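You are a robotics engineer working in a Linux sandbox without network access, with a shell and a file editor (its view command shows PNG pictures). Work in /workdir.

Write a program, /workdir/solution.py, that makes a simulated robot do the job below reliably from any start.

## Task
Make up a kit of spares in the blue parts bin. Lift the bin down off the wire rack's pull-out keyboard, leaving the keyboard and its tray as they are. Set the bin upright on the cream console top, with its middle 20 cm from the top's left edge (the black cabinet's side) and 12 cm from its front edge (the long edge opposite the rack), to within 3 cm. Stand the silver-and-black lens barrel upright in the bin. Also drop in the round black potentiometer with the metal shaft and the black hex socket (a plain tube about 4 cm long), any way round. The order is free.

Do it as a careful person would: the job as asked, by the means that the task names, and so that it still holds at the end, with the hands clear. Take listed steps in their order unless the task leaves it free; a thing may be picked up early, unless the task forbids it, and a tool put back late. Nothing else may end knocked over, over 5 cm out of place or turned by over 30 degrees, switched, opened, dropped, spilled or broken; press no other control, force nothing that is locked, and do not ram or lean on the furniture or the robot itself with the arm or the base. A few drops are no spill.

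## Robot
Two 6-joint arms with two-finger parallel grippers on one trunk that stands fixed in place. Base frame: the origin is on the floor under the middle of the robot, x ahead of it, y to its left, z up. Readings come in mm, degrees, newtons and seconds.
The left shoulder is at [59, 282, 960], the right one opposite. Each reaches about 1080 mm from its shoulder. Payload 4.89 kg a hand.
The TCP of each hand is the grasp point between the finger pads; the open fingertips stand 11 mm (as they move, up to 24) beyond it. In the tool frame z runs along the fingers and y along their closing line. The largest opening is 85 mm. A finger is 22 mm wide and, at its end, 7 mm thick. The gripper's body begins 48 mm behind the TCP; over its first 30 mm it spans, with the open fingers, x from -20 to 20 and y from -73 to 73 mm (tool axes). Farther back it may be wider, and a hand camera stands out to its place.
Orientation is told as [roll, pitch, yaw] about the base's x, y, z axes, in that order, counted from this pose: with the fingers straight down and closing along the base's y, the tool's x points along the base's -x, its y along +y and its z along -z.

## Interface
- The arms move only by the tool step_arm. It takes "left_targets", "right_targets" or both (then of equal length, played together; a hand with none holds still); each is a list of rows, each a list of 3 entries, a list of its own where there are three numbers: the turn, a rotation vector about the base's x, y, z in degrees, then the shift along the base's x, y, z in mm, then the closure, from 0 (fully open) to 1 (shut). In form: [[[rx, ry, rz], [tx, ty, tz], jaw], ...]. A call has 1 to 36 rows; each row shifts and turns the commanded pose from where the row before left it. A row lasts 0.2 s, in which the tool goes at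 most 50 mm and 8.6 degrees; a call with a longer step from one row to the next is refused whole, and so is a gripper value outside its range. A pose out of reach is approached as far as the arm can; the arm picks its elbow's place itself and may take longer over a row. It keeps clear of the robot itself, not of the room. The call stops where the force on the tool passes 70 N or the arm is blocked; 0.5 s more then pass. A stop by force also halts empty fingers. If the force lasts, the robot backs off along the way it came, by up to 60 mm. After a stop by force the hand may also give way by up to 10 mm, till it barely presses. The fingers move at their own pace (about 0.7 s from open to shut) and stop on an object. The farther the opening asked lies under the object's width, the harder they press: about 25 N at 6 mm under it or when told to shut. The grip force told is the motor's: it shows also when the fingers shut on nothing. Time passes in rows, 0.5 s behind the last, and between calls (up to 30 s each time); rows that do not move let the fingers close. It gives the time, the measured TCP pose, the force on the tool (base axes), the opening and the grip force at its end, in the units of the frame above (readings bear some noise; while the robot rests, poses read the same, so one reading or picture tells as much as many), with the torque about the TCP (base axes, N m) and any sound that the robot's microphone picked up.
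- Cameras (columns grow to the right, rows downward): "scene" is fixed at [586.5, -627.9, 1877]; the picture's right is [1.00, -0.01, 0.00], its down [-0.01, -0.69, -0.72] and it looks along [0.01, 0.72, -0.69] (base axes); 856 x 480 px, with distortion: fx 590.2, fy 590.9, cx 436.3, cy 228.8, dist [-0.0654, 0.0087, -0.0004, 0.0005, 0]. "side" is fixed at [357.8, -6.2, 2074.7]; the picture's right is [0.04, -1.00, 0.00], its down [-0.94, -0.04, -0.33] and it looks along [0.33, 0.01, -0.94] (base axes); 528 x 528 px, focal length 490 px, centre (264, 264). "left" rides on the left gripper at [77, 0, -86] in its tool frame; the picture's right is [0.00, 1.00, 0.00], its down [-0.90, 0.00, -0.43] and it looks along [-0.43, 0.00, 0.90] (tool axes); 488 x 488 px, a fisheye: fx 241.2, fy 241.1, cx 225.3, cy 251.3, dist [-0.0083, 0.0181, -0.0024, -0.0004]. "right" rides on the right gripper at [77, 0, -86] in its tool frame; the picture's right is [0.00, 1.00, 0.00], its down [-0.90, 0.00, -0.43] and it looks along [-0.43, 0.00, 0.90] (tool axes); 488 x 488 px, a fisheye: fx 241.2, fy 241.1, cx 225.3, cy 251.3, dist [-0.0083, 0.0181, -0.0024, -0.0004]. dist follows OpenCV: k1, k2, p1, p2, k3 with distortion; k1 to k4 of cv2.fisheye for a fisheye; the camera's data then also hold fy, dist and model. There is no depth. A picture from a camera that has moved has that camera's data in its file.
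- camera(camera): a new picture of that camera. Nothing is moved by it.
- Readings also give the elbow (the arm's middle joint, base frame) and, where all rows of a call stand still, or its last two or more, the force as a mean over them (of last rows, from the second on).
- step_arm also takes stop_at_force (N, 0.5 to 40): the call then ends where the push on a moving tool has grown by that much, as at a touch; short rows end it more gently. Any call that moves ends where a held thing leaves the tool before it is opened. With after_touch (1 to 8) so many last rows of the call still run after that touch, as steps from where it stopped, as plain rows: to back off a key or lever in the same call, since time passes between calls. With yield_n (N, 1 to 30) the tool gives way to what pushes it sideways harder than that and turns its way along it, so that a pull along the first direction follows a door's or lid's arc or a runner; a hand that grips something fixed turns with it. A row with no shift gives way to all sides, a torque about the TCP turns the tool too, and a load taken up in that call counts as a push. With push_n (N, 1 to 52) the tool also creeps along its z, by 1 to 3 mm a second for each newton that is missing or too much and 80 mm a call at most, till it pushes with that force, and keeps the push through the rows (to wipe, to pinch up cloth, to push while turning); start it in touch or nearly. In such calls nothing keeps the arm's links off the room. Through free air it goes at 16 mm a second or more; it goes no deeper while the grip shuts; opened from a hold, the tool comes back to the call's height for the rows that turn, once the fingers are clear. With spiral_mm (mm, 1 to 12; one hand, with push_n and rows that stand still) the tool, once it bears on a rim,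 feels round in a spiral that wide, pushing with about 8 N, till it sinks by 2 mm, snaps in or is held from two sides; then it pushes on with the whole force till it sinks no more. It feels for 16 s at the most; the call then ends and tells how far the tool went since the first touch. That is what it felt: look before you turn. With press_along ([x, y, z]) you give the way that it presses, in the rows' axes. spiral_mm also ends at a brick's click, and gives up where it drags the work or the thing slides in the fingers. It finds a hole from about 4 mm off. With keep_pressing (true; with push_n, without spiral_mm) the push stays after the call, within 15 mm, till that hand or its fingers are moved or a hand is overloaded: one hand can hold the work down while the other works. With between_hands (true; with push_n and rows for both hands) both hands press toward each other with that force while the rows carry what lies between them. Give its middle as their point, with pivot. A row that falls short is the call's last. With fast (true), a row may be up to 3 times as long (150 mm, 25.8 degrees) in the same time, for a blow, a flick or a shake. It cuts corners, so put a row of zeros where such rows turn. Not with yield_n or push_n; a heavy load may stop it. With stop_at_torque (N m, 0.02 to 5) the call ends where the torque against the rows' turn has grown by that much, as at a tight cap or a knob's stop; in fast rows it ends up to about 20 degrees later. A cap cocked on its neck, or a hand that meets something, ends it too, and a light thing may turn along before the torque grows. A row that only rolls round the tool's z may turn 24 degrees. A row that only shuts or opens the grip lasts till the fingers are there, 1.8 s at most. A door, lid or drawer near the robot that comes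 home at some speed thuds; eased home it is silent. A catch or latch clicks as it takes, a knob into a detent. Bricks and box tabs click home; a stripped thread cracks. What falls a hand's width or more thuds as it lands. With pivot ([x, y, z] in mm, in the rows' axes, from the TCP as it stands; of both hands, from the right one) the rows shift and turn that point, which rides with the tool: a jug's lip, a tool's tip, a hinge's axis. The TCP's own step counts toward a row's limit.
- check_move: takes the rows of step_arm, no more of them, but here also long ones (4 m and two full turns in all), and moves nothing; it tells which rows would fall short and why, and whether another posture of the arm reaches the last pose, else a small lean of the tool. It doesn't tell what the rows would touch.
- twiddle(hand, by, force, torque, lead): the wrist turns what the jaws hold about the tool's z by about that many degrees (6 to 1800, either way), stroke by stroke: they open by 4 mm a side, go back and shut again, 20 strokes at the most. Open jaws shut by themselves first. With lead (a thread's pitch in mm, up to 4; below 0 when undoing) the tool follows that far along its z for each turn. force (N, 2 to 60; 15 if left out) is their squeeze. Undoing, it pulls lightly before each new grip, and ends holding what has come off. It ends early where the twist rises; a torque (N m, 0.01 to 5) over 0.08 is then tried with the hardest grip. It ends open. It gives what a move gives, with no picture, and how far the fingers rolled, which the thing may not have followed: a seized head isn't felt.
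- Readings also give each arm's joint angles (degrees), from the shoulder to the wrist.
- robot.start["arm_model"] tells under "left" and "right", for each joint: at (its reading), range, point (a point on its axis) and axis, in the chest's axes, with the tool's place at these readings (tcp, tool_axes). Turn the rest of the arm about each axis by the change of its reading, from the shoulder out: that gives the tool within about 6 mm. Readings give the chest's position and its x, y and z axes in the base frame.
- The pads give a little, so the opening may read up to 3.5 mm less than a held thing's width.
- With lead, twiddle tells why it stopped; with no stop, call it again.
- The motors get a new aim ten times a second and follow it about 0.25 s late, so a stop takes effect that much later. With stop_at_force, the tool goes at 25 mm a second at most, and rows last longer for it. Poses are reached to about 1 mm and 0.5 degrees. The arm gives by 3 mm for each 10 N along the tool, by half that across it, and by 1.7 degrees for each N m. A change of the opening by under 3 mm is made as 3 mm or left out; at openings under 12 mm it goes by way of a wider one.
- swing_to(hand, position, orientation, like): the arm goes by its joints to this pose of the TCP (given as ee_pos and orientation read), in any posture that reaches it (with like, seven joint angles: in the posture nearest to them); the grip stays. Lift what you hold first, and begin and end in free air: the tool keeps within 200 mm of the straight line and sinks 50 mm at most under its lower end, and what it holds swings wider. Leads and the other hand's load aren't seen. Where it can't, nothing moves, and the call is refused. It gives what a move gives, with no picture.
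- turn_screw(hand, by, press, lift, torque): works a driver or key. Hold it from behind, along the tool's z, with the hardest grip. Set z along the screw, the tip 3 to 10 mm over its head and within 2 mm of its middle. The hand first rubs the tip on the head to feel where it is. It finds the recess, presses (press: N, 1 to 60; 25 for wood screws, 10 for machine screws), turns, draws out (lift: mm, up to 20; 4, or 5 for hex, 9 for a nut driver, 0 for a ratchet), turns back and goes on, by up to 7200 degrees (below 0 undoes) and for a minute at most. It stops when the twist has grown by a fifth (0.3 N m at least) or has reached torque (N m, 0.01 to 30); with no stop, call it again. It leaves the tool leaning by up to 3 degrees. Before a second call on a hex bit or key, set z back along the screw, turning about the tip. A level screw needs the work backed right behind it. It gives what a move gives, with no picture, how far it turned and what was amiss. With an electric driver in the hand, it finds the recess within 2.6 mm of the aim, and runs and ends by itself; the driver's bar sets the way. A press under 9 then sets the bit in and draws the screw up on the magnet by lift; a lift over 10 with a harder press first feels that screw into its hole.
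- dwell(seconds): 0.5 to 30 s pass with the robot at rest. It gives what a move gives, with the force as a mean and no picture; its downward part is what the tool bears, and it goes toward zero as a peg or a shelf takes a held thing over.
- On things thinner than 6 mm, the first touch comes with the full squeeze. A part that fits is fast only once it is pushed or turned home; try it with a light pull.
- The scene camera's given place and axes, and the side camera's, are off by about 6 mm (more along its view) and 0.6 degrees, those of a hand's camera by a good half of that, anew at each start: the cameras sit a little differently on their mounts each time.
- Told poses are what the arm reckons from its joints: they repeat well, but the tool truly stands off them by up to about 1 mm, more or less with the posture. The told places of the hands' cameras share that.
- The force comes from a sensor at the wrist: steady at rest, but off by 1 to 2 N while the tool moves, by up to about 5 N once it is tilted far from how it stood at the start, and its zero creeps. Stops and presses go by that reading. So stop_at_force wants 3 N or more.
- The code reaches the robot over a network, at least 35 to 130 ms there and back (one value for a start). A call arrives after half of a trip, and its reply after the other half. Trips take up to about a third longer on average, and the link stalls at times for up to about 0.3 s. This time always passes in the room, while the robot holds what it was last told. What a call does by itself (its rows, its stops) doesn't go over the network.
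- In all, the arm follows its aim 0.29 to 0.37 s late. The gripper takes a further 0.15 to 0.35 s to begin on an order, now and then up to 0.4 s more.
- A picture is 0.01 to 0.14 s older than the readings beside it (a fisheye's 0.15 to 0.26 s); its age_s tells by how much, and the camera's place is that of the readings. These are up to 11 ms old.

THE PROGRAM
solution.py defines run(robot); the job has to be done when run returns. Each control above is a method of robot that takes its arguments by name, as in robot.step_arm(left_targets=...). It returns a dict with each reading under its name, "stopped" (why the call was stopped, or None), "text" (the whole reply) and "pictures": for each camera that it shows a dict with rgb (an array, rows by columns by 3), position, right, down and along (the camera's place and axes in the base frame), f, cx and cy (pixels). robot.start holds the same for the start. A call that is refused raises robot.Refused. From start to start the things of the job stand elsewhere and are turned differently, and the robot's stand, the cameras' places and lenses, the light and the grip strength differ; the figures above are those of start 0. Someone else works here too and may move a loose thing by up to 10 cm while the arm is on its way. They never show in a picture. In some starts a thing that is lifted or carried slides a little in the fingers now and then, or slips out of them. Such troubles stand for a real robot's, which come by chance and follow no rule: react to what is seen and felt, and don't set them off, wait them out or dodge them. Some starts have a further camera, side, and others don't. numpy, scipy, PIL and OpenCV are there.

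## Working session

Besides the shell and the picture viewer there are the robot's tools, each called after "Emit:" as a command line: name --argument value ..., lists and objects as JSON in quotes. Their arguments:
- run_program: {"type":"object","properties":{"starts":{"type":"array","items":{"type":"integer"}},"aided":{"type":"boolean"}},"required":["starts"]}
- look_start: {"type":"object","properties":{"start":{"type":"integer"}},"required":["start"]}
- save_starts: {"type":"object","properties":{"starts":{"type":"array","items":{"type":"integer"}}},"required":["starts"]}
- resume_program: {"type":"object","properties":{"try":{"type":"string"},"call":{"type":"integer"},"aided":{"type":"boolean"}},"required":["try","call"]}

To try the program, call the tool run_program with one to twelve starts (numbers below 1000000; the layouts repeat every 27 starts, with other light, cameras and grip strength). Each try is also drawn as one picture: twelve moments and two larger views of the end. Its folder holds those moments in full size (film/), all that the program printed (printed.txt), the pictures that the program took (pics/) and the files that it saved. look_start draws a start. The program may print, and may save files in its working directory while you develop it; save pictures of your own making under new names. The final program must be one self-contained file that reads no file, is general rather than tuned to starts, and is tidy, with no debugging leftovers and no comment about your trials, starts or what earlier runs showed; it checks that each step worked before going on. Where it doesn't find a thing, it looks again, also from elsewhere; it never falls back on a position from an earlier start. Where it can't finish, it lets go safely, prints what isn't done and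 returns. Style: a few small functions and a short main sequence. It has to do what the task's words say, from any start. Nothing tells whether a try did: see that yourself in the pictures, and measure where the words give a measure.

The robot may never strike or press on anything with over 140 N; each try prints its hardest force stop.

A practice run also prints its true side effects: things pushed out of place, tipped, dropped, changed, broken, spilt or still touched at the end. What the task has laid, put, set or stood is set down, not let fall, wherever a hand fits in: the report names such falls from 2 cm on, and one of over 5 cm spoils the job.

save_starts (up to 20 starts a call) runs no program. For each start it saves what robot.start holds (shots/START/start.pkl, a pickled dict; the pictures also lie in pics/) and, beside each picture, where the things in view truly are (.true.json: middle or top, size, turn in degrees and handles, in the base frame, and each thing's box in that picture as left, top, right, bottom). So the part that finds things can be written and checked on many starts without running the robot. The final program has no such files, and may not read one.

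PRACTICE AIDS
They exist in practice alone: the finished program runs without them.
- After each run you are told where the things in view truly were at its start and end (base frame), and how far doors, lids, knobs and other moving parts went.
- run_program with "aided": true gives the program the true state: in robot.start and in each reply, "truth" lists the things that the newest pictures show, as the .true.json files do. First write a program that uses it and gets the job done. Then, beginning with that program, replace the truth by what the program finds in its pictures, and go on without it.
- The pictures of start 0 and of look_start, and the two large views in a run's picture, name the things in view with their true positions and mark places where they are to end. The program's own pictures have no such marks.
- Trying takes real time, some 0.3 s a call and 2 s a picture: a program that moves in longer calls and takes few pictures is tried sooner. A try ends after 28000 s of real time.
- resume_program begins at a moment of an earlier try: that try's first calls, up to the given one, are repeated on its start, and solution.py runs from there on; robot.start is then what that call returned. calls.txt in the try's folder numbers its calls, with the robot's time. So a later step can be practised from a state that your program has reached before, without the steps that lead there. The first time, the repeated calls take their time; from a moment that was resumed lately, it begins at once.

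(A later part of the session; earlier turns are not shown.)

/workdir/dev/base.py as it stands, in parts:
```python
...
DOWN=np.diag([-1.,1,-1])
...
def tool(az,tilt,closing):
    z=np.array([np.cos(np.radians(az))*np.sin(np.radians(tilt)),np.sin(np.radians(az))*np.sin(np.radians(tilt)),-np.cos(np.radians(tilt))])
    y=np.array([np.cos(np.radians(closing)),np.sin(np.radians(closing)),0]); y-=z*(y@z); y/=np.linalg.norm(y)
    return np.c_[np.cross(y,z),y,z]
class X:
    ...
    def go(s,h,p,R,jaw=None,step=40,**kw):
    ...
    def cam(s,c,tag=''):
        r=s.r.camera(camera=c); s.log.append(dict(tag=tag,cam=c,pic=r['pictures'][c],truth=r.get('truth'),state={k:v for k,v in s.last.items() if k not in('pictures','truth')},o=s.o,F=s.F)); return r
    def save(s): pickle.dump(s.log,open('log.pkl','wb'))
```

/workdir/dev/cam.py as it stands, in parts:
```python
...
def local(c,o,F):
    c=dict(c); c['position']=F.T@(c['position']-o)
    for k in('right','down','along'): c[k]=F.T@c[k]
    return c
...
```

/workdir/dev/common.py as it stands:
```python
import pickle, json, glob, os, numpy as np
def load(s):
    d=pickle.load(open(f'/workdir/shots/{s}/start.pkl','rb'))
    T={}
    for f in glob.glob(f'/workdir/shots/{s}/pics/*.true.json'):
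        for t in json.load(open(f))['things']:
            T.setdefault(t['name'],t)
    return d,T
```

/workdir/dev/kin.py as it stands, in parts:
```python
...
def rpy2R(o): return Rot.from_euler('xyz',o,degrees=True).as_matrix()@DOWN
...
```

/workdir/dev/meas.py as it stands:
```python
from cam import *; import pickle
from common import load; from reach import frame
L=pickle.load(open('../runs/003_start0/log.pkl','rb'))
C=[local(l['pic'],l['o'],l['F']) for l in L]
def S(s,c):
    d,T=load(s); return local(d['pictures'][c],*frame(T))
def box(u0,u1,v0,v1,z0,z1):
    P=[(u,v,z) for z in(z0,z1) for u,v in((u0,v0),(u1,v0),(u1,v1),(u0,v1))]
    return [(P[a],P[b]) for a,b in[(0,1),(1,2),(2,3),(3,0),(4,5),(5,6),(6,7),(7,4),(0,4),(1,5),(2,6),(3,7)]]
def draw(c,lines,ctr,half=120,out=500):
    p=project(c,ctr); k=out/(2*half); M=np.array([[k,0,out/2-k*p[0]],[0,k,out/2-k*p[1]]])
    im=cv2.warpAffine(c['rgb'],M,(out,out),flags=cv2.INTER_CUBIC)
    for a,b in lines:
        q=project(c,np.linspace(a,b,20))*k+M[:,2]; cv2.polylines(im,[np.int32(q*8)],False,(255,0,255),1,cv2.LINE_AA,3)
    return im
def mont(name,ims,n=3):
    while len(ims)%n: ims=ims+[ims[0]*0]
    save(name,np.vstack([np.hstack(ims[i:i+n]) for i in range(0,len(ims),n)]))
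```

View /workdir/v/m0.jpg

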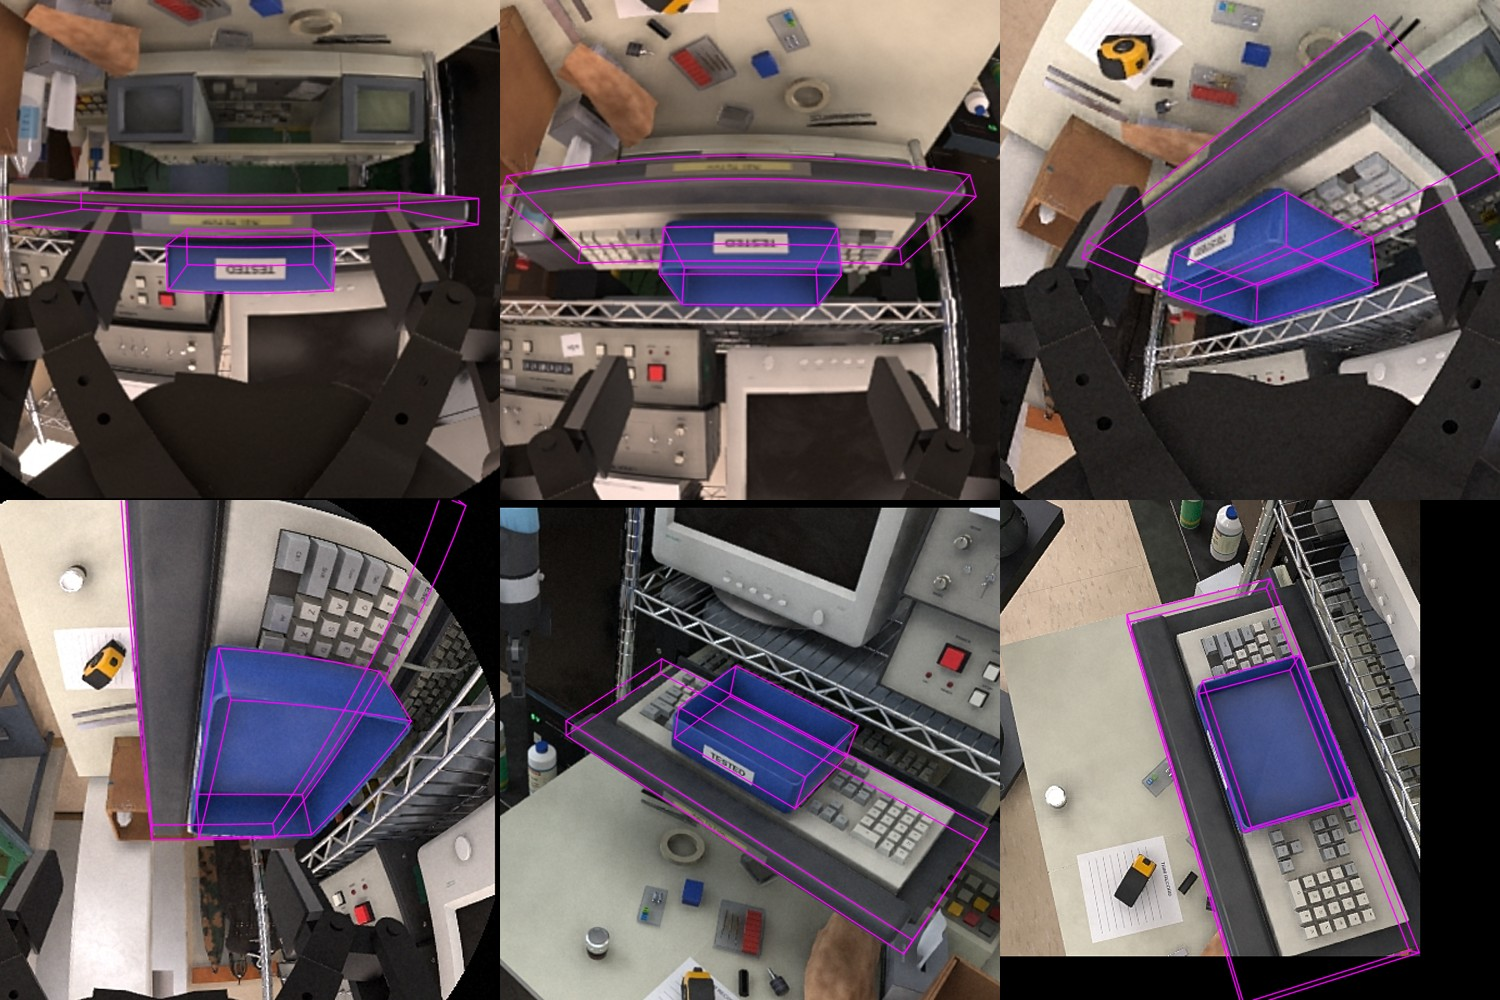

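```bash
cd /workdir; cat dev/base.py > solution.py; cat >> solution.py <<'E'
def run(robot):
    x=X(robot)
    x.go('right',(300,-80,300),tool(90,0,90)); 
    x.go('left',(50,50,400),tool(45,0,135));
    r=robot.swing_to(hand='left',position=list(x.o+x.F@[300,150,400]),orientation=list(Rot.from_matrix(x.F@tool(-90,75,0)@DOWN).as_euler('xyz',degrees=True))) if 0 else None
    x.go('right',(450,-80,450),tool(90,0,180)); x.cam('scene')
    x.go('right',(450,-80,450),tool(90,0,135)); x.cam('scene')
    x.go('right',(450,-80,450),tool(90,0,225)); x.cam('scene')
    x.go('right',(450,-80,450),tool(90,0,225),jaw=0.6); x.last=robot.dwell(seconds=1); x.cam('scene')
    x.go('right',(520,60,200),tool(90,20,180),jaw=0)
    x.go('right',(590,215,110),tool(90,25,180)); x.cam('right')
    x.go('right',(590,240,60),tool(110,25,200)); x.cam('right'); x.cam('scene');x.cam('side')
    x.go('right',(590,215,120),tool(90,25,180))
    x.go('right',(520,60,200),tool(90,20,180))
    x.go('right',(334,140,100),tool(90,20,180)); x.cam('right')
    x.go('right',(334,90,70),tool(90,30,180)); x.cam('right')
    x.go('right',(334,60,200),tool(90,20,180))
    x.go('right',(700,-30,330),tool(45,50,135)); x.cam('right')
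    x.save()
E
```

```text
(no output)
```

Emit:
run_program --starts '[0]' --aided true

```text
start 0: the program ran to its end; ended at 33 s after 27 calls; force stops 0; side effects: none; picture: runs/004_start0/film.png
truly, at the start (base frame, mm): parts bin top [860.0, 83.0, 1240.0], turned -45.0 degrees; console top top [651.0, 14.0, 920.0], turned -45.0 degrees; focus lens middle [639.0, -46.0, 943.0], turned -58.0 degrees; ten turn potentiometer middle [914.0, -108.0, 931.0], turned -70.0 degrees; hex socket middle [865.0, -109.0, 927.0], turned 80.0 degrees; tray keyboard escape key middle [788.0, 261.0, 1237.0], slid to -0.0 (shut 0.0, open 3.0); tray keyboard space key middle [810.0, 95.0, 1229.0], slid to -0.0 (shut 0.0, open 3.0); monitor menu button middle [843.0, 338.0, 1372.0], slid to -0.0 (shut 0.0, open 2.0); monitor minus button middle [860.0, 320.0, 1372.0], slid to -0.0 (shut 0.0, open 2.0); monitor plus button middle [878.0, 303.0, 1372.0], slid to -0.0 (shut 0.0, open 2.0); monitor size button middle [896.0, 285.0, 1372.0], slid to -0.0 (shut 0.0, open 2.0); steel tweezers middle [787.0, 254.0, 923.0], turned -45.0 degrees; tweezer leg middle [787.0, 261.0, 923.0], turned to -0.0 degrees (shut 0.0, open 4.0); keyboard tray middle [859.0, 54.0, 1195.0], slid to 200.0 (shut 0.0, open 200.0); black spudger middle [800.0, 277.0, 922.0], turned -34.0 degrees; monitor okay button middle [914.0, 266.0, 1372.0], slid to -0.0 (shut 0.0, open 2.0)
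truly, at the end (base frame, mm): parts bin top [860.0, 83.0, 1240.0], turned -45.0 degrees; console top top [651.0, 14.0, 920.0], turned -45.0 degrees; focus lens middle [639.0, -46.0, 943.0], turned -58.0 degrees; ten turn potentiometer middle [914.0, -108.0, 931.0], turned -70.0 degrees; hex socket middle [865.0, -109.0, 927.0], turned 80.0 degrees; wrapping film roll middle [994.0, -327.0, 1035.0], turned -45.0 degrees; gauge bar middle [868.0, -270.0, 922.0], turned -125.0 degrees; steel straightedge middle [906.0, -279.0, 923.0], turned -125.0 degrees; tape measure middle [783.0, -151.0, 958.0], turned -45.0 degrees; record sheet middle [778.0, -167.0, 920.0], its own corners [[669.0, -165.0, 920.0], [768.0, -275.0, 920.0], [887.0, -168.0, 920.0], [788.0, -58.0, 921.0]], 100% lying open; tray keyboard space key middle [810.0, 95.0, 1229.0], slid to -0.0 (shut 0.0, open 3.0); tray keyboard escape key middle [788.0, 261.0, 1237.0], slid to -0.0 (shut 0.0, open 3.0)
truly, parts that move: tray keyboard escape key slides from 0 (shut) to 3 (open) mm: -0 at the start, -0 to -0 on the way, -0 at the end; tray keyboard space key slides from 0 (shut) to 3 (open) mm: -0 at the start, -0 to -0 on the way, -0 at the end; monitor menu button slides from 0 (shut) to 2 (open) mm: -0 at the start, -0 to -0 on the way, -0 at the end; monitor minus button slides from 0 (shut) to 2 (open) mm: -0 at the start, -0 to -0 on the way, -0 at the end; monitor plus button slides from 0 (shut) to 2 (open) mm: -0 at the start, -0 to -0 on the way, -0 at the end; monitor size button slides from 0 (shut) to 2 (open) mm: -0 at the start, -0 to -0 on the way, -0 at the end; tweezer leg turns from 0 (shut) to 4 (open) degrees: -0 at the start, -0 to -0 on the way, -0 at the end; keyboard tray slides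 from 0 (shut) to 200 (open) mm: 200 at the start, 200 to 200 on the way, 200 at the end
right [300. -80. 300.] None [] [0.6, 0.0, 0.5] 85.2 [16.0, -2.0, 0.0, 80.6, 78.5, 90.1, 61.0]
left [ 50.  49. 400.] None [] [0.0, 0.5, 0.4] 85.2 [26.6, -1.9, 0.0, 65.0, 63.1, 90.1, 26.6]
right [449. -80. 450.] None [] [0.2, 0.1, -0.1] 85.2 [1.9, 16.4, 0.0, 35.0, 51.1, 89.9, -43.0]
right [450. -79. 450.] None [] [0.1, -0.2, -0.2] 85.2 [1.8, 16.3, 0.0, 35.0, 51.3, 89.8, 1.9]
right [450. -80. 451.] None [] [0.2, -0.1, -0.2] 85.2 [1.9, 16.2, 0.0, 35.3, 51.5, 90.0, -87.8]
right [450. -80. 450.] None [] [0.6, 0.2, -0.2] 34.4 [1.9, 16.1, 0.0, 35.6, 51.7, 90.0, -88.3]
right [521.  59. 201.] None [] [0.4, -1.1, -0.1] 85.2 [0.6, 17.1, 0.0, 79.3, 111.0, 76.0, -42.8]
right [589. 216. 109.] None [] [0.7, -1.9, -0.7] 85.2 [4.3, 42.4, 0.0, 56.0, 117.4, 74.4, -38.1]
right [591. 240.  59.] None [] [0.7, -1.4, -0.3] 85.2 [3.5, 50.1, 0.0, 48.2, 111.2, 67.9, -58.9]
right [590. 215. 121.] None [] [1.3, -1.4, -1.0] 85.2 [4.1, 41.9, 0.0, 55.3, 116.6, 73.9, -38.1]
right [521.  60. 200.] None [] [0.8, -0.6, -0.6] 85.2 [0.8, 17.2, 0.0, 79.3, 111.4, 76.4, -42.7]
right [334. 140.  99.] None [] [0.5, -1.1, -0.9] 85.2 [19.3, 21.3, 0.0, 89.6, 128.7, 81.3, -23.9]
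right [333.  89.  70.] None [] [0.8, -1.5, -0.9] 85.2 [15.3, 14.9, 0.0, 108.6, 150.2, 75.8, -26.5]
right [335.  60. 200.] None [] [0.5, -1.0, -0.8] 85.2 [15.6, 7.2, 0.0, 92.3, 117.1, 80.2, -28.0]
right [700. -30. 330.] None [] [1.6, -1.2, -2.6] 85.2 [-13.1, 10.4, 0.0, 86.5, 146.1, 80.1, -8.5]
```

```bash
cd /workdir/dev; python3 -c "
from meas import *
from kin import rpy2R
L=pickle.load(open('../runs/004_start0/log.pkl','rb'))
ims=[]
for l in L[:4]:
    c=l['pic']; st=l['state']; p=np.array(st['right_ee_pos']); R=rpy2R(st['right_orientation'])
    ct=local(c,p,R)
    ln=[]
    a=ct['position'][:2]
    if abs(a[1])>abs(a[0]): 
        ln=[((x,0,20),(x,0,-220)) for x in(-100,-50,0,50,100)]+[((-100,0,z),(100,0,z)) for z in(0,-50,-100,-150,-200)]
    else:
        ln=[((0,x,20),(0,x,-220)) for x in(-100,-50,0,50,100)]+[((0,-100,z),(0,100,z)) for z in(0,-50,-100,-150,-200)]
    ct['rgb']=np.uint8(255*(ct['rgb']/255.)**.6)
    print(ct['position'].round())
    ims.append(draw(ct,ln,(0,0,-100),150,750))
mont('m0.jpg',ims,2)
C=[local(l['pic'],l['o'],l['F']) for l in L]
mont('m1.jpg',[draw(C[4],[],(560,255,10),70),draw(C[5],[],(560,255,10),110),C[10]['rgb'].repeat(1,0)[:,:,:][np.clip(np.arange(500),0,487)][:,np.clip(np.arange(500),0,487)],draw(C[8],[],(334,119,20),70),draw(C[9],[],(334,119,20),90),draw(C[6],[],(600,230,100),170)])
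"
```

```text
[ 251. -257. -508.]
[  -5. -358. -508.]
[ 359.   -9. -506.]
[ 359.   -6. -507.]
```

View /workdir/v/m0.jpg

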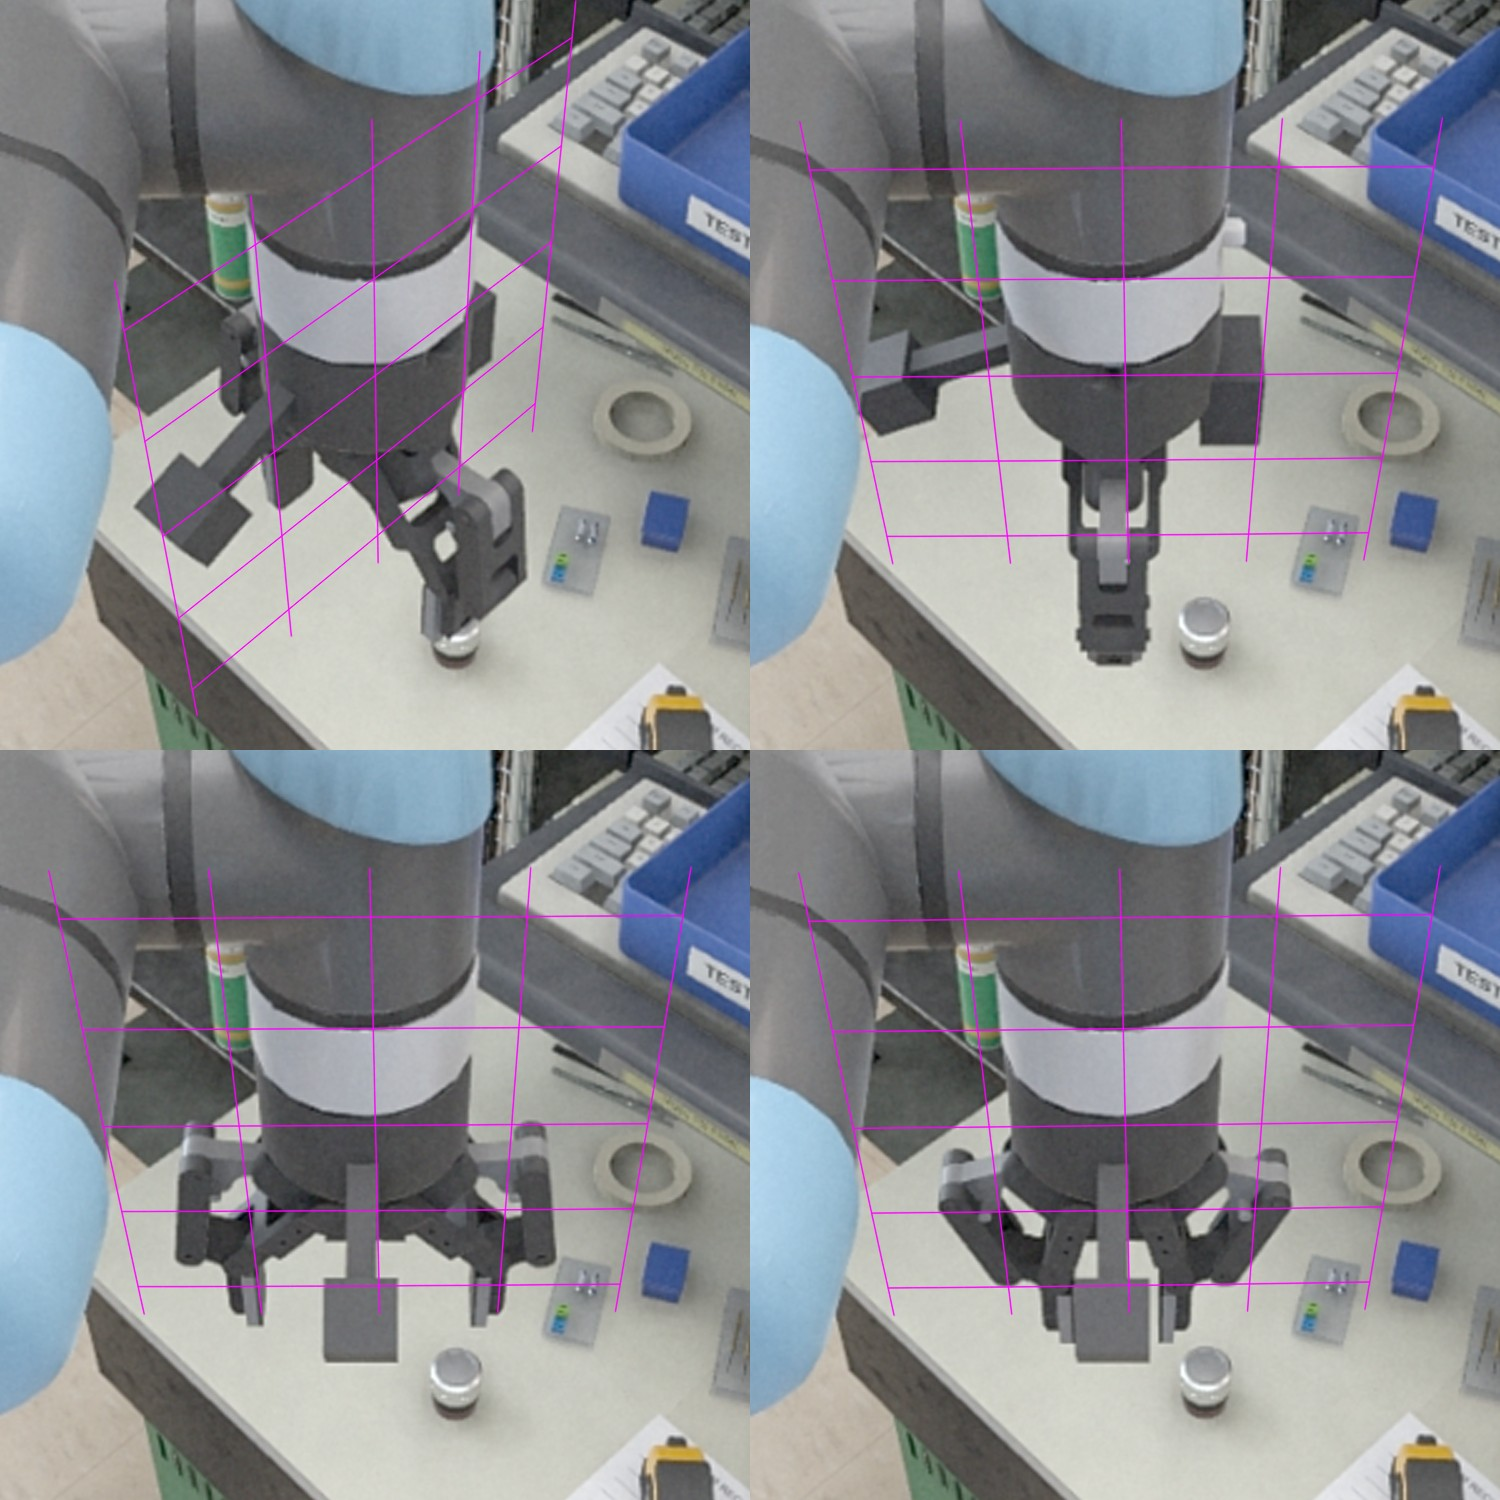

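View /workdir/v/m1.jpg

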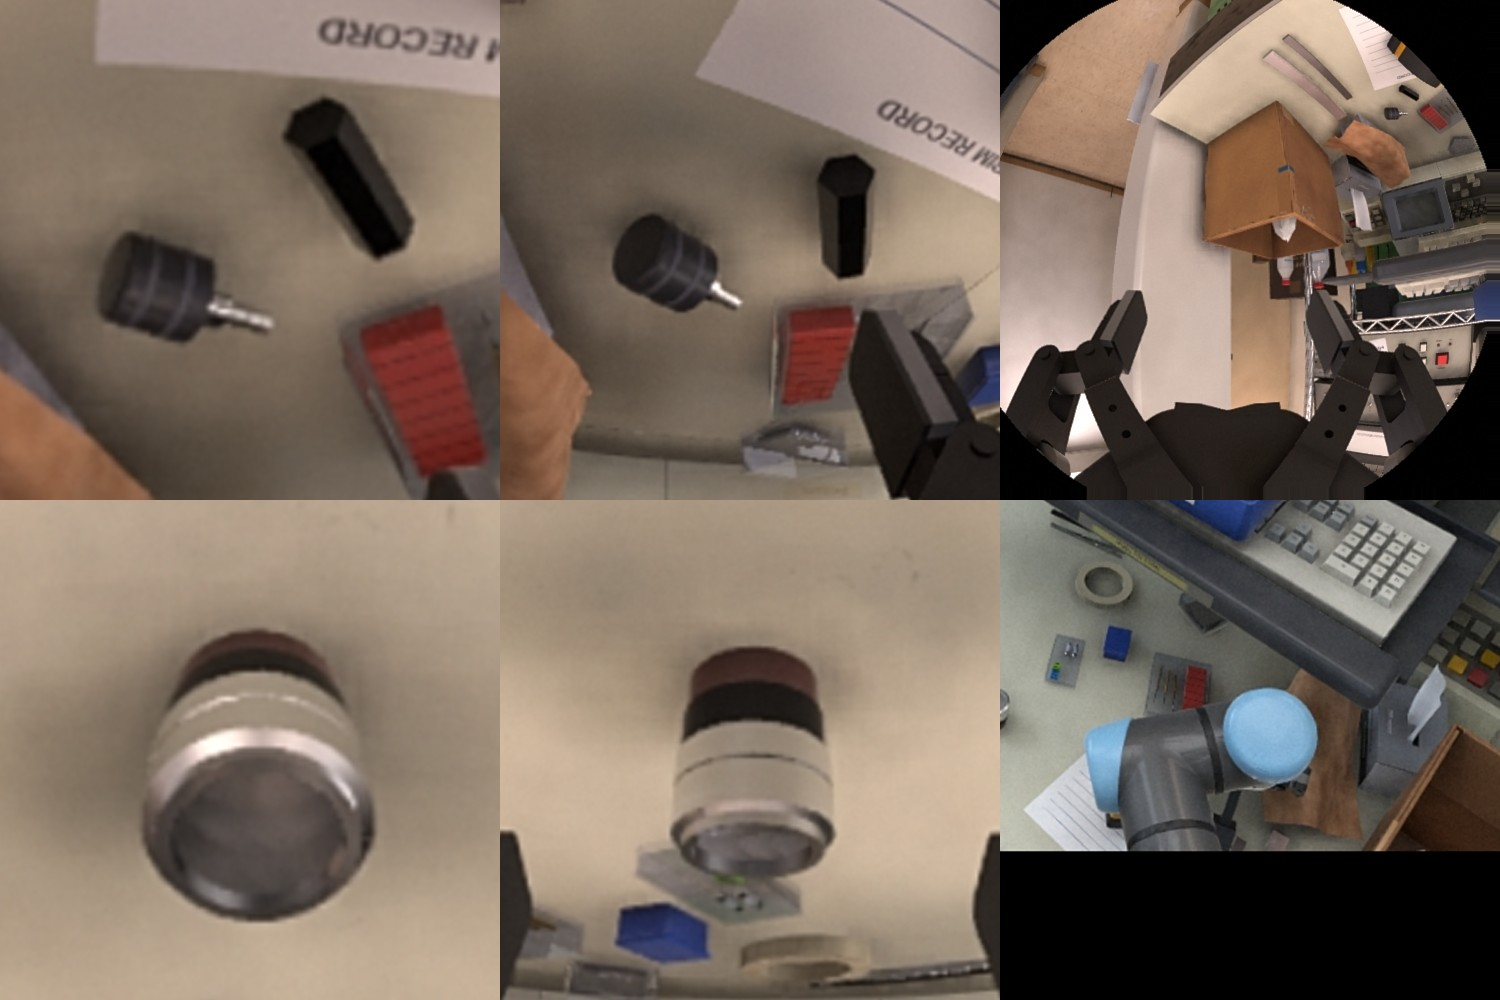

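```bash
cd /workdir/dev; python3 -c "
from meas import *
L2=pickle.load(open('../runs/004_start0/log.pkl','rb'))
C2=[local(l['pic'],l['o'],l['F']) for l in L2]
ln=box(752,925,135,325,0,200)+box(150,690,240,480,265,293)+box(20,930,490,900,360,395)+box(630,740,240,380,0,60)+box(930,1200,-100,200,-900,1000)+box(-900,-30,540,900,-300,1000)+box(467,551,103,191,0,75)
mont('m0.jpg',[draw(c,ln,p,h,600) for c,p,h in[(C2[10],(800,200,100),160),(C[7],(450,340,200),230),(C[9],(450,340,200),230),(S(4,'scene'),(600,300,200),250),(S(12,'side'),(200,300,200),260),(S(31,'scene'),(600,300,200),250)]])
"
```

```text
(no output)
```

View /workdir/v/m0.jpg

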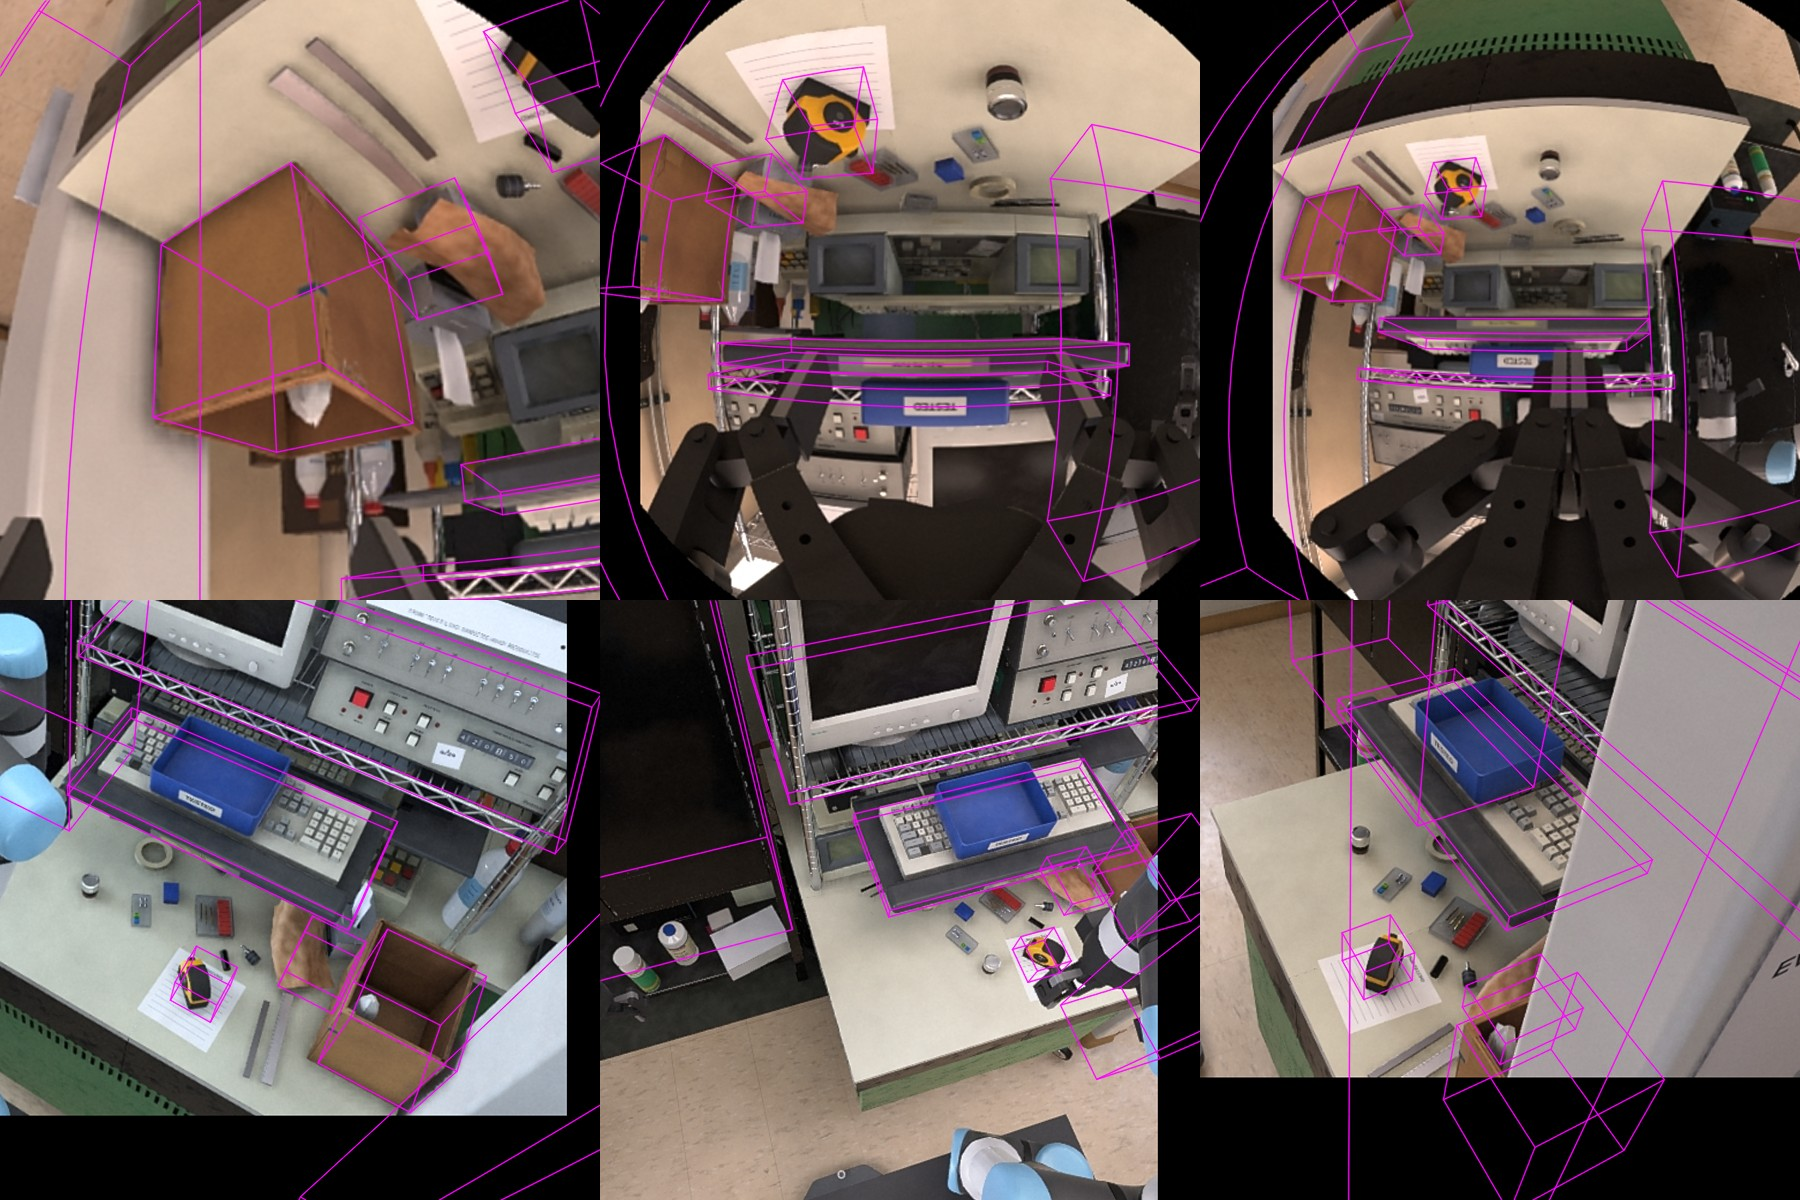

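```bash
cd /workdir/dev; python3 -c "
from meas import *
from kin import rpy2R
ims=[]
for s in range(12):
  for h in ['right']:
    d,T=load(s); c=local(d['pictures'][h],np.array(d[h+'_ee_pos']),rpy2R(d[h+'_orientation']))
    c['rgb']=np.uint8(255*(c['rgb']/255.)**.6)
    if s<4: print(c['position'].round(1),c['along'].round(3),c['cx'],c['cy'],d[h+'_gripper_width'])
    ln=box(-11,11,42.5,49.5,-26,11)+box(-11,11,-49.5,-42.5,-26,11)
    ims.append(draw(c,ln,(0,0,0),135,540)[160:400])
mont('m0.jpg',ims,3)
"
```

```text
[ 76.   0. -86.] [-0.  0.  1.] 225.3 251.3 85.2
[ 76.   1. -86.] [-0. -0.  1.] 225.3 251.3 85.1
[ 76.  -0. -86.] [-0.  0.  1.] 225.3 251.3 85.3
[ 75.  -0. -86.] [-0.  0.  1.] 225.3 251.3 85.2
```

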